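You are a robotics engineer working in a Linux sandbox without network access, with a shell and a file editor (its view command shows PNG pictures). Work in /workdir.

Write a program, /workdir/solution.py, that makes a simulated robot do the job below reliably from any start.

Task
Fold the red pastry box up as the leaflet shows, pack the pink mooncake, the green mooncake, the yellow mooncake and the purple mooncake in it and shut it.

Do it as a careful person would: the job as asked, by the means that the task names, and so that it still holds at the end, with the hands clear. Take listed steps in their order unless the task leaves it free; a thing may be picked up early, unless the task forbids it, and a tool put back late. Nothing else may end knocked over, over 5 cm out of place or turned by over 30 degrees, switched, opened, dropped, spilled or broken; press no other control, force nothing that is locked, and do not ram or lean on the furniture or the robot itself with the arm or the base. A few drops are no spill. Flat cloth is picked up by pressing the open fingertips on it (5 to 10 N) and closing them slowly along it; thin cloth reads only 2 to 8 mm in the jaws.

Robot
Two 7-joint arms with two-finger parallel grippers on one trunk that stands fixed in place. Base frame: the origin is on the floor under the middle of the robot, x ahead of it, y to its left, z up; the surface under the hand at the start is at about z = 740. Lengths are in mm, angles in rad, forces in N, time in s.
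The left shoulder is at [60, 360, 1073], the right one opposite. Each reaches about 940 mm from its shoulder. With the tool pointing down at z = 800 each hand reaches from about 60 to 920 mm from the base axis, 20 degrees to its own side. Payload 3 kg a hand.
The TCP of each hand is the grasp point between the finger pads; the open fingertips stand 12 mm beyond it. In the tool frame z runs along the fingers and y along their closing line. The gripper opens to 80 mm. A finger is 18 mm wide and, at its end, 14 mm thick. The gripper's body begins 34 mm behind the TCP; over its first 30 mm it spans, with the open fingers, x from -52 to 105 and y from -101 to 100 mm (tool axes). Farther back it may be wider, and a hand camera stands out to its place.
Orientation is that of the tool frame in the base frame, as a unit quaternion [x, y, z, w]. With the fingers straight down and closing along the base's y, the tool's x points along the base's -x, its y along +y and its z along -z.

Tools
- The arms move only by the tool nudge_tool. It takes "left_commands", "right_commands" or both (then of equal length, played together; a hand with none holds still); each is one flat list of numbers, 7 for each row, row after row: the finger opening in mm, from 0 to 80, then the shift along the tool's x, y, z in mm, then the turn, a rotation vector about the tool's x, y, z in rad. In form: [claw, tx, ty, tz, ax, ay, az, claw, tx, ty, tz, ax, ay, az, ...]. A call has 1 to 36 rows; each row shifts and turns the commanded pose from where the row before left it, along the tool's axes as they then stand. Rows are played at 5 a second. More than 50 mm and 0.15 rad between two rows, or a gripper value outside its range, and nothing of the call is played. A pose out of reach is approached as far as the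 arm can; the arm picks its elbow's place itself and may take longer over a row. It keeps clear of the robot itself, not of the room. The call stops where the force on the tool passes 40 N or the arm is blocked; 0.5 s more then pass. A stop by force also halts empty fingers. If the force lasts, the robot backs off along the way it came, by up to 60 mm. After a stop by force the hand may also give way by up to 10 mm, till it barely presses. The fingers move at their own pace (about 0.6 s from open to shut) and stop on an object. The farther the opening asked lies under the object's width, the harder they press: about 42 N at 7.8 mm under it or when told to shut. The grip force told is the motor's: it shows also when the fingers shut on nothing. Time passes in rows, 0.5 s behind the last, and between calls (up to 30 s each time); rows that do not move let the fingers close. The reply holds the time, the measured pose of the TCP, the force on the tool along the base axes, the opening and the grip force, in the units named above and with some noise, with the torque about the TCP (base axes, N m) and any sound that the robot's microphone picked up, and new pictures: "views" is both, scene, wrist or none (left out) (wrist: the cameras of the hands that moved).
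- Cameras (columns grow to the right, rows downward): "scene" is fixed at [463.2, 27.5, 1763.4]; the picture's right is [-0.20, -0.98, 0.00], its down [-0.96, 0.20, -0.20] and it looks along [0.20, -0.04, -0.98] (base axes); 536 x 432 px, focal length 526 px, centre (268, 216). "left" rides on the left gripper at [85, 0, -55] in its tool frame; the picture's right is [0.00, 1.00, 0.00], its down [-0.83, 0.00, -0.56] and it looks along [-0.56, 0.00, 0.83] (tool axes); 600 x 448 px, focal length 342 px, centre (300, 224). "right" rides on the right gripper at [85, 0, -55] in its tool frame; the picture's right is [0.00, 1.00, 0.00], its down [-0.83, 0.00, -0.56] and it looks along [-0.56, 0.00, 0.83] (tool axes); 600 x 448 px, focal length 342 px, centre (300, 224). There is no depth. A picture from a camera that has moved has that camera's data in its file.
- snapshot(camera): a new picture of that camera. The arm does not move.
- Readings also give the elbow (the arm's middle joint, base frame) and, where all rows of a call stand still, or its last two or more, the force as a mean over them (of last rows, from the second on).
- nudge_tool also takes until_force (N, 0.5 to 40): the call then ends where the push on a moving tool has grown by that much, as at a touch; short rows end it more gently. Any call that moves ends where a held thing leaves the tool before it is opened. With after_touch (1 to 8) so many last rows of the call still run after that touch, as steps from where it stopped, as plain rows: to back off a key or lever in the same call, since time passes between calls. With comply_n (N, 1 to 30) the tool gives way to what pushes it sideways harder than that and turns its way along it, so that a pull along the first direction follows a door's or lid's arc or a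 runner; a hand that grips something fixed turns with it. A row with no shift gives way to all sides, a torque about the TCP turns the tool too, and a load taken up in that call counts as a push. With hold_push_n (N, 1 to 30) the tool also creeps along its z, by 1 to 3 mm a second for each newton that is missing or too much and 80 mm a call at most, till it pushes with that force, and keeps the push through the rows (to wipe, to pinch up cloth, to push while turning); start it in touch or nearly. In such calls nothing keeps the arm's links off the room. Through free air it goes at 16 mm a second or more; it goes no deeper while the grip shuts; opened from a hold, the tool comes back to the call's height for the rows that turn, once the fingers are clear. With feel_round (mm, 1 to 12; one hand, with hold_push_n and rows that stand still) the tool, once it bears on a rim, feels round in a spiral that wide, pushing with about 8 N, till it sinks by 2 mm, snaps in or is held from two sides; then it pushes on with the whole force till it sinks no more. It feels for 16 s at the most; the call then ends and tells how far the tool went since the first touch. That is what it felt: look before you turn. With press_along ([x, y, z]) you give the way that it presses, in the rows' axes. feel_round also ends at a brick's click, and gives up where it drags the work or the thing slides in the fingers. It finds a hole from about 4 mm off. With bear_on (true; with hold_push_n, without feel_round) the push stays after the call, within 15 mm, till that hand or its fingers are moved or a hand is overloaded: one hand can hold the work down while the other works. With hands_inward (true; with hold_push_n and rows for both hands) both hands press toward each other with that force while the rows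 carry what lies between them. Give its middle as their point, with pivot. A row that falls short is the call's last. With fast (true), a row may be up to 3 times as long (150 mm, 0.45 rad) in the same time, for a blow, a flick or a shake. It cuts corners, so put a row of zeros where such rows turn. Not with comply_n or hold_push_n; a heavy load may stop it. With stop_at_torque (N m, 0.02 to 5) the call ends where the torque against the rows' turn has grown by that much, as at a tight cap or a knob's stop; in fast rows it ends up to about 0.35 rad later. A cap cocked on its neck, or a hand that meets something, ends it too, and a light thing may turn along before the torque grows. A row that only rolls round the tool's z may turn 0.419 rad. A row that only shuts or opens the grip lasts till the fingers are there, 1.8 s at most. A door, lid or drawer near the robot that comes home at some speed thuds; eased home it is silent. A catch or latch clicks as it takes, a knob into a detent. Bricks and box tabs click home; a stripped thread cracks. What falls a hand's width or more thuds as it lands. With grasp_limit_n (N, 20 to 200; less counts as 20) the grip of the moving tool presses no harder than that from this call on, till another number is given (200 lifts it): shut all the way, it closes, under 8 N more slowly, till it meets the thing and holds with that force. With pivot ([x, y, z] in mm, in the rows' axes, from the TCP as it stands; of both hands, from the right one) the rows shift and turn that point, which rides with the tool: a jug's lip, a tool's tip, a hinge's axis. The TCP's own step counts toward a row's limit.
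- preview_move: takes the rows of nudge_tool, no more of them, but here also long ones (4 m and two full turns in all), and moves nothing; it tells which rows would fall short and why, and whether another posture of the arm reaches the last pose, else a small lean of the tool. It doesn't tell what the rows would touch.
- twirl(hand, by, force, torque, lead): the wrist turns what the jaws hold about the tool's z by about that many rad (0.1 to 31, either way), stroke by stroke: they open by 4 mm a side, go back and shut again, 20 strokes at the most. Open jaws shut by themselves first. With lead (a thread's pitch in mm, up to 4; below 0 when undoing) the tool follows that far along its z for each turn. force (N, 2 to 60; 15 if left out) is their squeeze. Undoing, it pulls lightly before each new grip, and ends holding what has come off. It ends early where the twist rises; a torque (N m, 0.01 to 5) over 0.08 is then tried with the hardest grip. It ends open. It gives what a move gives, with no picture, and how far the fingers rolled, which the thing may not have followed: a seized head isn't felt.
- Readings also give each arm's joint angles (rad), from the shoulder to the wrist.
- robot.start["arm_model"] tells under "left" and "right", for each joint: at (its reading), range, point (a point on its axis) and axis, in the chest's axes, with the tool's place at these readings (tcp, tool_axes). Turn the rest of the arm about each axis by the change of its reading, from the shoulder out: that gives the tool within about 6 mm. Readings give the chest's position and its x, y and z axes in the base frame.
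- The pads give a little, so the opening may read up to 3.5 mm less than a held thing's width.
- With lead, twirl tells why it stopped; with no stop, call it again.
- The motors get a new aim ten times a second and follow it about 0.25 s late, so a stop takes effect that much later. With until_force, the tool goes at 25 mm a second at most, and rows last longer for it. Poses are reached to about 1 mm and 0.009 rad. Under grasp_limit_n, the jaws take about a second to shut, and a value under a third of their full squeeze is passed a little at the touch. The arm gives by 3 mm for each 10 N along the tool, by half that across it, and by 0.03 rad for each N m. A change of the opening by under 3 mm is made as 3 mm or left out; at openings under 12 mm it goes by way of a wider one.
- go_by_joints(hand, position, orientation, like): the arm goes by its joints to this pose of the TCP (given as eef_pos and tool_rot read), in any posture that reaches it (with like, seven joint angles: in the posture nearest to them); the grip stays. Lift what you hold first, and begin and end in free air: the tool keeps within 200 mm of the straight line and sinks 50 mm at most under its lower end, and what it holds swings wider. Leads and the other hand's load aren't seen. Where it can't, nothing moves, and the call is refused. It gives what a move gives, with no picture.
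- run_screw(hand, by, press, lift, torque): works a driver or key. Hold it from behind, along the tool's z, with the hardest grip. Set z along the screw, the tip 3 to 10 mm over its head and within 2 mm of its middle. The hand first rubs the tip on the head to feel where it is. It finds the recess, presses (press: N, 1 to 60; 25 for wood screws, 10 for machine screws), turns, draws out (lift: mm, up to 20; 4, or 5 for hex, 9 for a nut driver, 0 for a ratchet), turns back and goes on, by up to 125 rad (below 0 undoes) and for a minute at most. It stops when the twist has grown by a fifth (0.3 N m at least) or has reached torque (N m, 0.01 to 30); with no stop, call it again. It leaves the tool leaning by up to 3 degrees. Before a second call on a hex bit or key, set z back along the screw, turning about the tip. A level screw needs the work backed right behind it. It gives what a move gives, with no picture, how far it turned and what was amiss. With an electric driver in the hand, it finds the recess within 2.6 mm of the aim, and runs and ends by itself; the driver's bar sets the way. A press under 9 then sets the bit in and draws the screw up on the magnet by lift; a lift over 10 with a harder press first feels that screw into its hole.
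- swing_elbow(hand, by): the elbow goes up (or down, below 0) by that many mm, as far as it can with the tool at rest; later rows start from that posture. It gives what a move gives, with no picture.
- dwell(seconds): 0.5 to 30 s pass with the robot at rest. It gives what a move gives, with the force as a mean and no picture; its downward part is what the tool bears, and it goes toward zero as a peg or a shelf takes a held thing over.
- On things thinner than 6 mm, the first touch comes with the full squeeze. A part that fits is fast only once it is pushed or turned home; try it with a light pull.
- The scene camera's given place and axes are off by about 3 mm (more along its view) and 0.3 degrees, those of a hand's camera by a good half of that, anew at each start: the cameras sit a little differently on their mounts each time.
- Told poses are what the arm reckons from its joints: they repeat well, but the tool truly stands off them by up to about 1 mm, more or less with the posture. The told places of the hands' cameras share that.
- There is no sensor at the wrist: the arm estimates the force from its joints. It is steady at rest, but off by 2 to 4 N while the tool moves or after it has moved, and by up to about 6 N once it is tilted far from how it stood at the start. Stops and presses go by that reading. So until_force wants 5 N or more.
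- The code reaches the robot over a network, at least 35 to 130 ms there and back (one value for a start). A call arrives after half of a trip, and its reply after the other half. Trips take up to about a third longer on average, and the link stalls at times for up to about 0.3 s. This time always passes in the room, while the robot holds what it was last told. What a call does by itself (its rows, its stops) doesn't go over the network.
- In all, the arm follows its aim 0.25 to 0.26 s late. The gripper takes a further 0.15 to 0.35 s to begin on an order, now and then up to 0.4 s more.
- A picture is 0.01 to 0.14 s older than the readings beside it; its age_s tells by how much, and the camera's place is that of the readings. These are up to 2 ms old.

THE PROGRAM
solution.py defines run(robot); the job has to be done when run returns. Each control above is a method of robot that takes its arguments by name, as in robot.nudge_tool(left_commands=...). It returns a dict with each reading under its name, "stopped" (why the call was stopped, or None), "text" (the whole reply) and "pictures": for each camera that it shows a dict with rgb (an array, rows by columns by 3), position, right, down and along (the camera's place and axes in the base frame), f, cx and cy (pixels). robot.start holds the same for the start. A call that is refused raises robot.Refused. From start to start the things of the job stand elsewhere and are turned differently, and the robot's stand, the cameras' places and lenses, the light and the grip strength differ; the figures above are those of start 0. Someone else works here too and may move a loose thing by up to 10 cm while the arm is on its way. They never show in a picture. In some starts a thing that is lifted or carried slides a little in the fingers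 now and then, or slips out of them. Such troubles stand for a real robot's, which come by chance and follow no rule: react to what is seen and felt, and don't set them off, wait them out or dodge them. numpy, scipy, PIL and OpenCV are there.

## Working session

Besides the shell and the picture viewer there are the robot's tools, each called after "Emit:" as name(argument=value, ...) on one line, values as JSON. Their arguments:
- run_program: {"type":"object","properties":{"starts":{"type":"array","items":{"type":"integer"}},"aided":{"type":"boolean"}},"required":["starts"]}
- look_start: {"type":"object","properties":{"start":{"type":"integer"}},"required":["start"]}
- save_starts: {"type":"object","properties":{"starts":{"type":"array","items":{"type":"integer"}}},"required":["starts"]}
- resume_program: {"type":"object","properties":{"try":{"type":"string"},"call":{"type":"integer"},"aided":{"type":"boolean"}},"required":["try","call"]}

Start 0 reads:
t: 0.0
left_eef_pos: [596.8, 273.8, 1019.0]
left_tool_rot: [0.0, 1.0, 0.0, 0.0]
left_wrist_force: [0.0, 0.0, 0.0]
left_moment: [0.0, 0.0, 0.0]
left_width: 80.0
left_grasp_force: 0.0
left_joint angles: [0.099, 0.045, 0.059, 2.154, -0.003, 0.942, 0.161]
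left_elbow: [155.9, 344.9, 1384.9]
right_eef_pos: [606.7, -216.4, 1018.6]
right_tool_rot: [0.0, 1.0, 0.0, 0.0]
right_wrist_force: [0.0, 0.0, 0.0]
right_moment: [0.0, 0.0, 0.0]
right_width: 80.0
right_grasp_force: 0.0
right_joint angles: [0.183, 0.106, 0.075, 2.077, -0.01, 0.96, 0.264]
right_elbow: [172.1, -333.0, 1377.9]
chest position: [-0.1, -0.0, 1073.0]
chest axes: [[1.0, 0.0, 0.0], [0.0, 1.0, 0.0], [0.0, 0.0, 1.0]]
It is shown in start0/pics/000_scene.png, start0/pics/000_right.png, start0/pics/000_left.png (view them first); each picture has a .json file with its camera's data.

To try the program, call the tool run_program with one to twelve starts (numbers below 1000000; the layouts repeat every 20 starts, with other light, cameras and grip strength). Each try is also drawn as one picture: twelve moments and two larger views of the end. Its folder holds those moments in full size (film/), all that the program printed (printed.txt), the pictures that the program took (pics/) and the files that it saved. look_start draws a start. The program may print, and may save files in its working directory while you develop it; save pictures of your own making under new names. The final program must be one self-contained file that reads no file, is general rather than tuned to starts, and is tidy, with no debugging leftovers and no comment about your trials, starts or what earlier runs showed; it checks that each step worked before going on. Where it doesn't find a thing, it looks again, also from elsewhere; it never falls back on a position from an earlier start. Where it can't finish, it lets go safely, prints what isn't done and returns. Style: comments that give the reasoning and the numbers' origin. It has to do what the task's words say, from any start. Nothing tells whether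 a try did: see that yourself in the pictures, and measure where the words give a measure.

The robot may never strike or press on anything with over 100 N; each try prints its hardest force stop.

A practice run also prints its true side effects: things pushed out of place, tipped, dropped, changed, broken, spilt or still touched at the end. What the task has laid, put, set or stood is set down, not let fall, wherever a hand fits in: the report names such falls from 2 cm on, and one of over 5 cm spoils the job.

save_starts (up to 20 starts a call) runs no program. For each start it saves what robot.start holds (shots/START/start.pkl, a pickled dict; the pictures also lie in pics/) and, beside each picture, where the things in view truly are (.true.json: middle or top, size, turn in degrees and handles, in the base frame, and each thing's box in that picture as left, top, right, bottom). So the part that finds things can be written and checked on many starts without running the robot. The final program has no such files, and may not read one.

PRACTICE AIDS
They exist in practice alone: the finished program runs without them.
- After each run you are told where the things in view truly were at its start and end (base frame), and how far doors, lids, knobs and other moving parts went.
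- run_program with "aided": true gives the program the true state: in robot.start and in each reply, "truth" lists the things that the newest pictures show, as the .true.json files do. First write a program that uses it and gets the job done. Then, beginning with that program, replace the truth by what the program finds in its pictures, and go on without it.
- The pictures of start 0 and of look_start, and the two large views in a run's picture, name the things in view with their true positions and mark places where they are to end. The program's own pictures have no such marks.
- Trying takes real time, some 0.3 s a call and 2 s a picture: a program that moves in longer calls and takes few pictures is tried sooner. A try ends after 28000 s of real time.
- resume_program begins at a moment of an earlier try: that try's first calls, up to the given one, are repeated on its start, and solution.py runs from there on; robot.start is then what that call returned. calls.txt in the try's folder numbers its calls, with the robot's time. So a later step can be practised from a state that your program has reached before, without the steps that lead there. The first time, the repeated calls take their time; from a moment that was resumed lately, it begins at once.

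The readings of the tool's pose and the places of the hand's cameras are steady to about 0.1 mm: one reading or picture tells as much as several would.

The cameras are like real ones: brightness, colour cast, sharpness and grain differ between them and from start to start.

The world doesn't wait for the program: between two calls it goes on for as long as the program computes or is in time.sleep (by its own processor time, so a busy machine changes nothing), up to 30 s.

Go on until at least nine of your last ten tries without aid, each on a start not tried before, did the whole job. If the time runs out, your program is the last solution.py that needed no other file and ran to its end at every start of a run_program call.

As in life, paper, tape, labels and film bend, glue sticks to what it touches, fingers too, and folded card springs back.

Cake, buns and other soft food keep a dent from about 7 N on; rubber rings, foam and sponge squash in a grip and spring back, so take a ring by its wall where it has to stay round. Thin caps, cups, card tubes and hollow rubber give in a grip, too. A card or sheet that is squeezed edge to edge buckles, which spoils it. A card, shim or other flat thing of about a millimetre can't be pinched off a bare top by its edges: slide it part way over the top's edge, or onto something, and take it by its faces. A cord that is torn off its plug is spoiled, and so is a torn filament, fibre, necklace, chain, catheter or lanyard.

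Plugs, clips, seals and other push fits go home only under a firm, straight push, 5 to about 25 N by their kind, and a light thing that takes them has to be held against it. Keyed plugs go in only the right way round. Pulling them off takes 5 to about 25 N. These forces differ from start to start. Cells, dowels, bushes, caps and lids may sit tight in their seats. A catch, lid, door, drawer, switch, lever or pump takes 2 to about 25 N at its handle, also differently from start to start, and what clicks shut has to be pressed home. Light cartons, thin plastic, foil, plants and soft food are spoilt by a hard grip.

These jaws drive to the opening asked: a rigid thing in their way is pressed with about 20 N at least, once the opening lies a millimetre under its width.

```bash
cd /workdir; ls -laR . | head -60; cat start0/pics/*.json; nproc; free -g; python3 -c "import numpy, scipy, cv2, PIL; print(numpy.__version__, scipy.__version__, cv2.__version__, PIL.__version__)"; pip list 2>/dev/null
```

```text
.:
total 16
drwxr-xr-x  4 agent agent 4096 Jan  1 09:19 .
drwxr-xr-x 22 root  root  4096 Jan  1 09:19 ..
drwxr-xr-x  2 agent agent 4096 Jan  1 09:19 pics
drwxr-xr-x  3 agent agent 4096 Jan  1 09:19 start0

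./pics:
total 8
drwxr-xr-x 2 agent agent 4096 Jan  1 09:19 .
drwxr-xr-x 4 agent agent 4096 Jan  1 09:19 ..

./start0:
total 12
drwxr-xr-x 3 agent agent 4096 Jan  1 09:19 .
drwxr-xr-x 4 agent agent 4096 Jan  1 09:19 ..
drwxr-xr-x 2 agent agent 4096 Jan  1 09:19 pics

./start0/pics:
total 1032
drwxr-xr-x 2 agent agent   4096 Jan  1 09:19 .
drwxr-xr-x 3 agent agent   4096 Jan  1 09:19 ..
-rw-r--r-- 1 agent agent    194 Jan  1  1970 000_left.json
-rw-r--r-- 1 agent agent 352324 Jan  1  1970 000_left.png
-rw-r--r-- 1 agent agent    195 Jan  1  1970 000_right.json
-rw-r--r-- 1 agent agent 295631 Jan  1  1970 000_right.png
-rw-r--r-- 1 agent agent    195 Jan  1  1970 000_scene.json
-rw-r--r-- 1 agent agent 378975 Jan  1  1970 000_scene.png
{"position": [511.5, 272.8, 1073.9], "right": [0.0007, 1.0, -0.0003], "down": [0.8266, -0.0003, 0.5627], "along": [0.5627, -0.0006, -0.8266], "f": 341.5, "cx": 300.0, "cy": 224.0, "age_s": 0.03}{"position": [521.7, -216.1, 1073.9], "right": [0.0002, 1.0, -0.0003], "down": [0.8266, 0.0001, 0.5628], "along": [0.5628, -0.0004, -0.8266], "f": 341.5, "cx": 300.0, "cy": 224.0, "age_s": 0.018}{"position": [463.2, 27.5, 1763.4], "right": [-0.2011, -0.9796, 0.0], "down": [-0.9593, 0.197, -0.2023], "along": [0.1982, -0.0407, -0.9793], "f": 525.6, "cx": 268.0, "cy": 216.0, "age_s": 0.042}2
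               total        used        free      shared  buff/cache   available
Mem:               3           0           3           0           0           3
Swap:              0           0           0
2.3.5 1.16.1 4.12.0 12.3.0
```

View /workdir/start0/pics/000_scene.png

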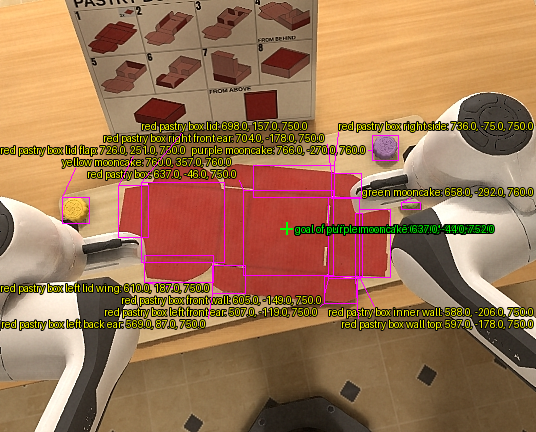

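View /workdir/start0/pics/000_right.png

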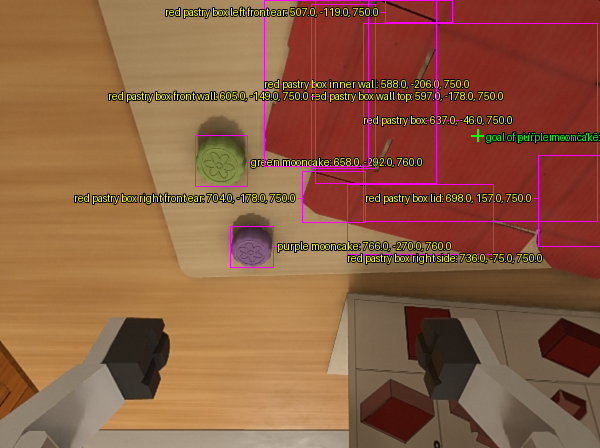

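View /workdir/start0/pics/000_left.png

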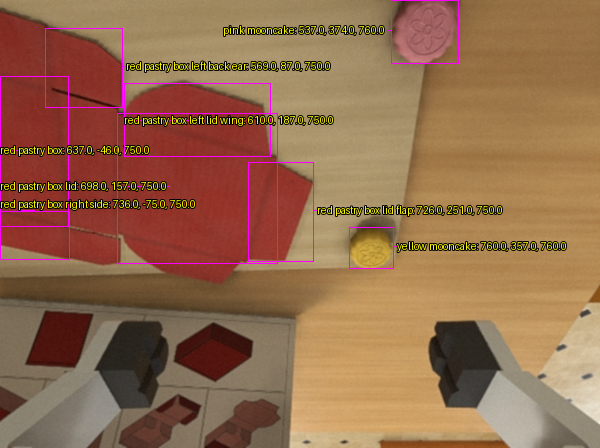

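Emit:
save_starts(starts=[0,1,2,3,4,5,6,7,8,9,10,11,12,13,14,15,16,17,18,19])

```text
shots/0: start.pkl, pics/000_scene.true.json, pics/000_right.true.json, pics/000_left.true.json
shots/1: start.pkl, pics/000_scene.true.json, pics/000_right.true.json, pics/000_left.true.json
shots/2: start.pkl, pics/000_scene.true.json, pics/000_right.true.json, pics/000_left.true.json
shots/3: start.pkl, pics/000_scene.true.json, pics/000_right.true.json, pics/000_left.true.json
shots/4: start.pkl, pics/000_scene.true.json, pics/000_right.true.json, pics/000_left.true.json
shots/5: start.pkl, pics/000_scene.true.json, pics/000_right.true.json, pics/000_left.true.json
shots/6: start.pkl, pics/000_scene.true.json, pics/000_right.true.json, pics/000_left.true.json
shots/7: start.pkl, pics/000_scene.true.json, pics/000_right.true.json, pics/000_left.true.json
shots/8: start.pkl, pics/000_scene.true.json, pics/000_right.true.json, pics/000_left.true.json
shots/9: start.pkl, pics/000_scene.true.json, pics/000_right.true.json, pics/000_left.true.json
shots/10: start.pkl, pics/000_scene.true.json, pics/000_right.true.json, pics/000_left.true.json
shots/11: start.pkl, pics/000_scene.true.json, pics/000_right.true.json, pics/000_left.true.json
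shots/12: start.pkl, pics/000_scene.true.json, pics/000_right.true.json, pics/000_left.true.json
shots/13: start.pkl, pics/000_scene.true.json, pics/000_right.true.json, pics/000_left.true.json
shots/14: start.pkl, pics/000_scene.true.json, pics/000_right.true.json, pics/000_left.true.json
shots/15: start.pkl, pics/000_scene.true.json, pics/000_right.true.json, pics/000_left.true.json
shots/16: start.pkl, pics/000_scene.true.json, pics/000_right.true.json, pics/000_left.true.json
shots/17: start.pkl, pics/000_scene.true.json, pics/000_right.true.json, pics/000_left.true.json
shots/18: start.pkl, pics/000_scene.true.json, pics/000_right.true.json, pics/000_left.true.json
shots/19: start.pkl, pics/000_scene.true.json, pics/000_right.true.json, pics/000_left.true.json
```

```bash
cd /workdir; ls -R shots/0; cat shots/0/pics/000_scene.true.json; echo; python3 -c "
import pickle
d=pickle.load(open('shots/0/start.pkl','rb'))
for k,v in d.items():
    if k!='pictures': print(k, repr(v))
for k,v in d['pictures'].items():
    print(k,{a:(b if a!='rgb' else b.shape) for a,b in v.items()})
"
```

```text
shots/0:
pics
start.pkl

shots/0/pics:
000_left.json
000_left.png
000_left.true.json
000_right.json
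000_right.png
000_right.true.json
000_scene.json
000_scene.png
000_scene.true.json
{"time_s": 0.0, "things": [{"name": "red pastry box", "centre": [637.0, -46.0, 750.0], "size": [153.0, 163.0, 3.0], "yaw": -17.0, "tilt": 0, "foot_top_z": [749.0, 752.0], "box": [243, 190, 333, 275]}, {"name": "pink mooncake", "centre": [537.0, 374.0, 760.0], "size": [47.0, 47.0, 22.0], "yaw": -48.0, "tilt": 0, "foot_top_z": [749.0, 771.0]}, {"name": "red pastry box inside", "top": [637.0, -44.0, 752.0], "size": [126.0, 126.0], "yaw": -17.0}, {"name": "green mooncake", "centre": [658.0, -292.0, 760.0], "size": [47.0, 47.0, 22.0], "yaw": 19.0, "tilt": 0, "foot_top_z": [749.0, 771.0], "box": [401, 202, 420, 209]}, {"name": "yellow mooncake", "centre": [760.0, 357.0, 760.0], "size": [47.0, 47.0, 22.0], "yaw": -165.0, "tilt": 0, "foot_top_z": [749.0, 771.0], "box": [62, 197, 89, 223]}, {"name": "purple mooncake", "centre": [766.0, -270.0, 760.0], "size": [47.0, 47.0, 22.0], "yaw": 64.0, "tilt": 0, "foot_top_z": [749.0, 771.0], "box": [372, 135, 398, 160]}, {"name": "red pastry box inner wall", "centre": [588.0, -206.0, 750.0], "handles": [[583.0, -223.0, 750.0]], "moves": "turns", "axis": [-0.96, 0.29, 0.0], "pivot": [596.0, -181.0, 750.0], "now": 0.0, "shut_open": [90.0, 0.0], "box": [359, 209, 390, 277]}, {"name": "red pastry box wall top", "centre": [597.0, -178.0, 750.0], "moves": "turns", "axis": [-0.96, 0.29, 0.0], "pivot": [598.0, -174.0, 750.0], "now": -0.0, "shut_open": [90.0, 0.0], "box": [355, 213, 362, 276]}, {"name": "red pastry box front wall", "centre": [605.0, -149.0, 750.0], "moves": "turns", "axis": [-0.96, 0.29, 0.0], "pivot": [613.0, -124.0, 750.0], "now": -0.0, "shut_open": [90.0, 0.0], "box": [328, 197, 359, 278]}, {"name": "red pastry box left lid wing", "centre": [610.0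, 187.0, 750.0], "handles": [[598.0, 203.0, 750.0]], "moves": "turns", "axis": [0.29, 0.96, 0.0], "pivot": [629.0, 178.0, 750.0], "now": 0.0, "shut_open": [90.0, 0.0], "box": [144, 255, 213, 282]}, {"name": "red pastry box right front ear", "centre": [704.0, -178.0, 750.0], "handles": [[694.0, -199.0, 750.0]], "moves": "turns", "axis": [-0.96, 0.29, 0.0], "pivot": [713.0, -150.0, 750.0], "now": -0.0, "shut_open": [90.0, 0.0], "box": [331, 173, 361, 198]}, {"name": "red pastry box lid flap", "centre": [726.0, 251.0, 750.0], "handles": [[731.0, 265.0, 750.0]], "moves": "turns", "axis": [0.96, -0.29, 0.0], "pivot": [720.0, 230.0, 750.0], "now": 0.0, "shut_open": [90.0, 0.0], "box": [118, 185, 148, 237]}, {"name": "red pastry box left front ear", "centre": [507.0, -119.0, 750.0], "handles": [[511.0, -143.0, 750.0]], "moves": "turns", "axis": [-0.96, 0.29, 0.0], "pivot": [515.0, -90.0, 750.0], "now": -0.0, "shut_open": [90.0, 0.0], "box": [324, 276, 357, 303]}, {"name": "red pastry box lid", "centre": [698.0, 157.0, 750.0], "moves": "turns", "axis": [0.96, -0.29, 0.0], "pivot": [676.0, 83.0, 750.0], "now": 0.0, "shut_open": [90.0, 0.0], "box": [141, 182, 224, 262]}, {"name": "red pastry box left back ear", "centre": [569.0, 87.0, 750.0], "handles": [[586.0, 106.0, 750.0]], "moves": "turns", "axis": [0.96, -0.29, 0.0], "pivot": [560.0, 59.0, 750.0], "now": 0.0, "shut_open": [90.0, 0.0], "box": [212, 265, 245, 293]}, {"name": "red pastry box right side", "centre": [736.0, -75.0, 750.0], "moves": "turns", "axis": [-0.29, -0.96, 0.0], "pivot": [710.0, -68.0, 750.0], "now": -0.0, "shut_open": [90.0, 0.0], "box": [253, 165, 334, 197]}]}
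stopped None
text 't: 0.0\nleft_eef_pos: [596.8, 273.8, 1019.0]\nleft_tool_rot: [0.0, 1.0, 0.0, 0.0]\nleft_wrist_force: [0.0, 0.0, 0.0]\nleft_moment: [0.0, 0.0, 0.0]\nleft_width: 80.0\nleft_grasp_force: 0.0\nleft_joint angles: [0.099, 0.045, 0.059, 2.154, -0.003, 0.942, 0.161]\nleft_elbow: [155.9, 344.9, 1384.9]\nright_eef_pos: [606.7, -216.4, 1018.6]\nright_tool_rot: [0.0, 1.0, 0.0, 0.0]\nright_wrist_force: [0.0, 0.0, 0.0]\nright_moment: [0.0, 0.0, 0.0]\nright_width: 80.0\nright_grasp_force: 0.0\nright_joint angles: [0.183, 0.106, 0.075, 2.077, -0.01, 0.96, 0.264]\nright_elbow: [172.1, -333.0, 1377.9]\nchest position: [-0.1, -0.0, 1073.0]\nchest axes: [[1.0, 0.0, 0.0], [0.0, 1.0, 0.0], [0.0, 0.0, 1.0]]'
t 0.0
left_eef_pos [596.8, 273.8, 1019.0]
left_tool_rot [0.0, 1.0, 0.0, 0.0]
left_wrist_force [0.0, 0.0, 0.0]
left_moment [0.0, 0.0, 0.0]
left_width 80.0
left_grasp_force 0.0
left_joint angles [0.099, 0.045, 0.059, 2.154, -0.003, 0.942, 0.161]
left_elbow [155.9, 344.9, 1384.9]
right_eef_pos [606.7, -216.4, 1018.6]
right_tool_rot [0.0, 1.0, 0.0, 0.0]
right_wrist_force [0.0, 0.0, 0.0]
right_moment [0.0, 0.0, 0.0]
right_width 80.0
right_grasp_force 0.0
right_joint angles [0.183, 0.106, 0.075, 2.077, -0.01, 0.96, 0.264]
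right_elbow [172.1, -333.0, 1377.9]
chest position [-0.1, -0.0, 1073.0]
chest axes [[1.0, 0.0, 0.0], [0.0, 1.0, 0.0], [0.0, 0.0, 1.0]]
arm_model {'left': {'at': [0.09983, 0.04538, 0.05969, 2.15409, -0.00332, 0.94213, 0.16092], 'range': [[-2.86234, 2.86234], [-1.72788, 1.72788], [-2.86234, 2.86234], [0.10472, 3.03687], [-2.86234, 2.86234], [-0.57596, 3.12414], [-3.64774, 2.07694]], 'point': [[60.0, 360.0, 0.0], [60.0, 360.0, 0.0], [74.3, 358.6, 315.7], [155.6, 345.5, 311.9], [510.1, 288.1, 152.9], [510.1, 288.1, 152.9], [597.0, 273.9, 45.9]], 'axis': [[0.0, 0.0, -1.0], [0.0996, 0.995, 0.0], [-0.0452, 0.0045, -0.999], [0.1587, 0.9873, -0.0027], [-0.7984, 0.1299, 0.588], [0.1606, 0.987, 0.0], [-0.0002, 0.0, 1.0]], 'slides': [False, False, False, False, False, False, False], 'tcp': [597.0, 273.9, -54.1], 'tool_axes': [[-1.0, 0.0003, -0.0002], [0.0003, 1.0, 0.0], [0.0002, 0.0, -1.0]]}, 'right': {'at': [0.18309, 0.10629, 0.07592, 2.07624, -0.00977, 0.95906, 0.26407], 'range': [[-2.86234, 2.86234], [-1.72788, 1.72788], [-2.86234, 2.86234], [0.10472, 3.03687], [-2.86234, 2.86234], [-0.57596, 3.12414], [-3.64774, 2.07694]], 'point': [[60.0, -360.0, 0.0], [60.0, -360.0, 0.0], [93.0, -353.9, 314.2], [172.3, -332.9, 305.5], [521.7, -239.2, 152.6], [521.7, -239.2, 152.6], [606.7, -216.2, 45.6]], 'axis': [[0.0, 0.0, 1.0], [-0.182, 0.9833, 0.0], [0.1044, 0.0193, 0.9944], [-0.2557, 0.9667, 0.0081], [0.7904, 0.2138, -0.5741], [-0.2611, 0.9653, 0.0], [0.0002, 0.0001, -1.0]], 'slides': [False, False, False, False, False, False, False], 'tcp': [606.7, -216.2, -54.4], 'tool_axes': [[-1.0, -0.0001, -0.0002], [-0.0001, 1.0, 0.0001], [0.0002, 0.0001, -1.0]]}}
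scene {'position': array([ 463.2,   27.5, 1763.4]), 'right': array([-0.2011, -0.9796,  0.    ]), 'down': array([-0.9593,  0.197 , -0.2023]), 'along': array([ 0.1982, -0.0407, -0.9793]), 'f': 525.6, 'cx': 268.0, 'cy': 216.0, 'age_s': 0.042, 'rgb': (432, 536, 3)}
right {'position': array([ 521.7, -216.1, 1073.9]), 'right': array([ 2.e-04,  1.e+00, -3.e-04]), 'down': array([8.266e-01, 1.000e-04, 5.628e-01]), 'along': array([ 5.628e-01, -4.000e-04, -8.266e-01]), 'f': 341.5, 'cx': 300.0, 'cy': 224.0, 'age_s': 0.018, 'rgb': (448, 600, 3)}
left {'position': array([ 511.5,  272.8, 1073.9]), 'right': array([ 7.e-04,  1.e+00, -3.e-04]), 'down': array([ 8.266e-01, -3.000e-04,  5.627e-01]), 'along': array([ 5.627e-01, -6.000e-04, -8.266e-01]), 'f': 341.5, 'cx': 300.0, 'cy': 224.0, 'age_s': 0.03, 'rgb': (448, 600, 3)}
```

```bash
cd /workdir; mkdir -p v; cat > mont.py <<'E'
import pickle, numpy as np, cv2,sys
def L(s): return pickle.load(open(f'shots/{s}/start.pkl','rb'))
for g in range(0,20,10):
    ims=[L(s)['pictures']['scene']['rgb'][:,:,::-1].copy() for s in range(g,g+10)]
    for i,im in enumerate(ims): cv2.putText(im,str(g+i),(5,420),0,1,(255,255,0),2)
    ims+= [np.zeros_like(ims[0])]*2
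    cv2.imwrite(f'v/m{g}.png',np.vstack([np.hstack(ims[r*3:r*3+3]) for r in range(4)]))
im=L(0)['pictures']['scene']['rgb'][:,:,::-1]
cv2.imwrite('v/s0.png',cv2.resize(im,None,fx=3,fy=3,interpolation=cv2.INTER_CUBIC))
E
python3 mont.py
```

```text
(no output)
```

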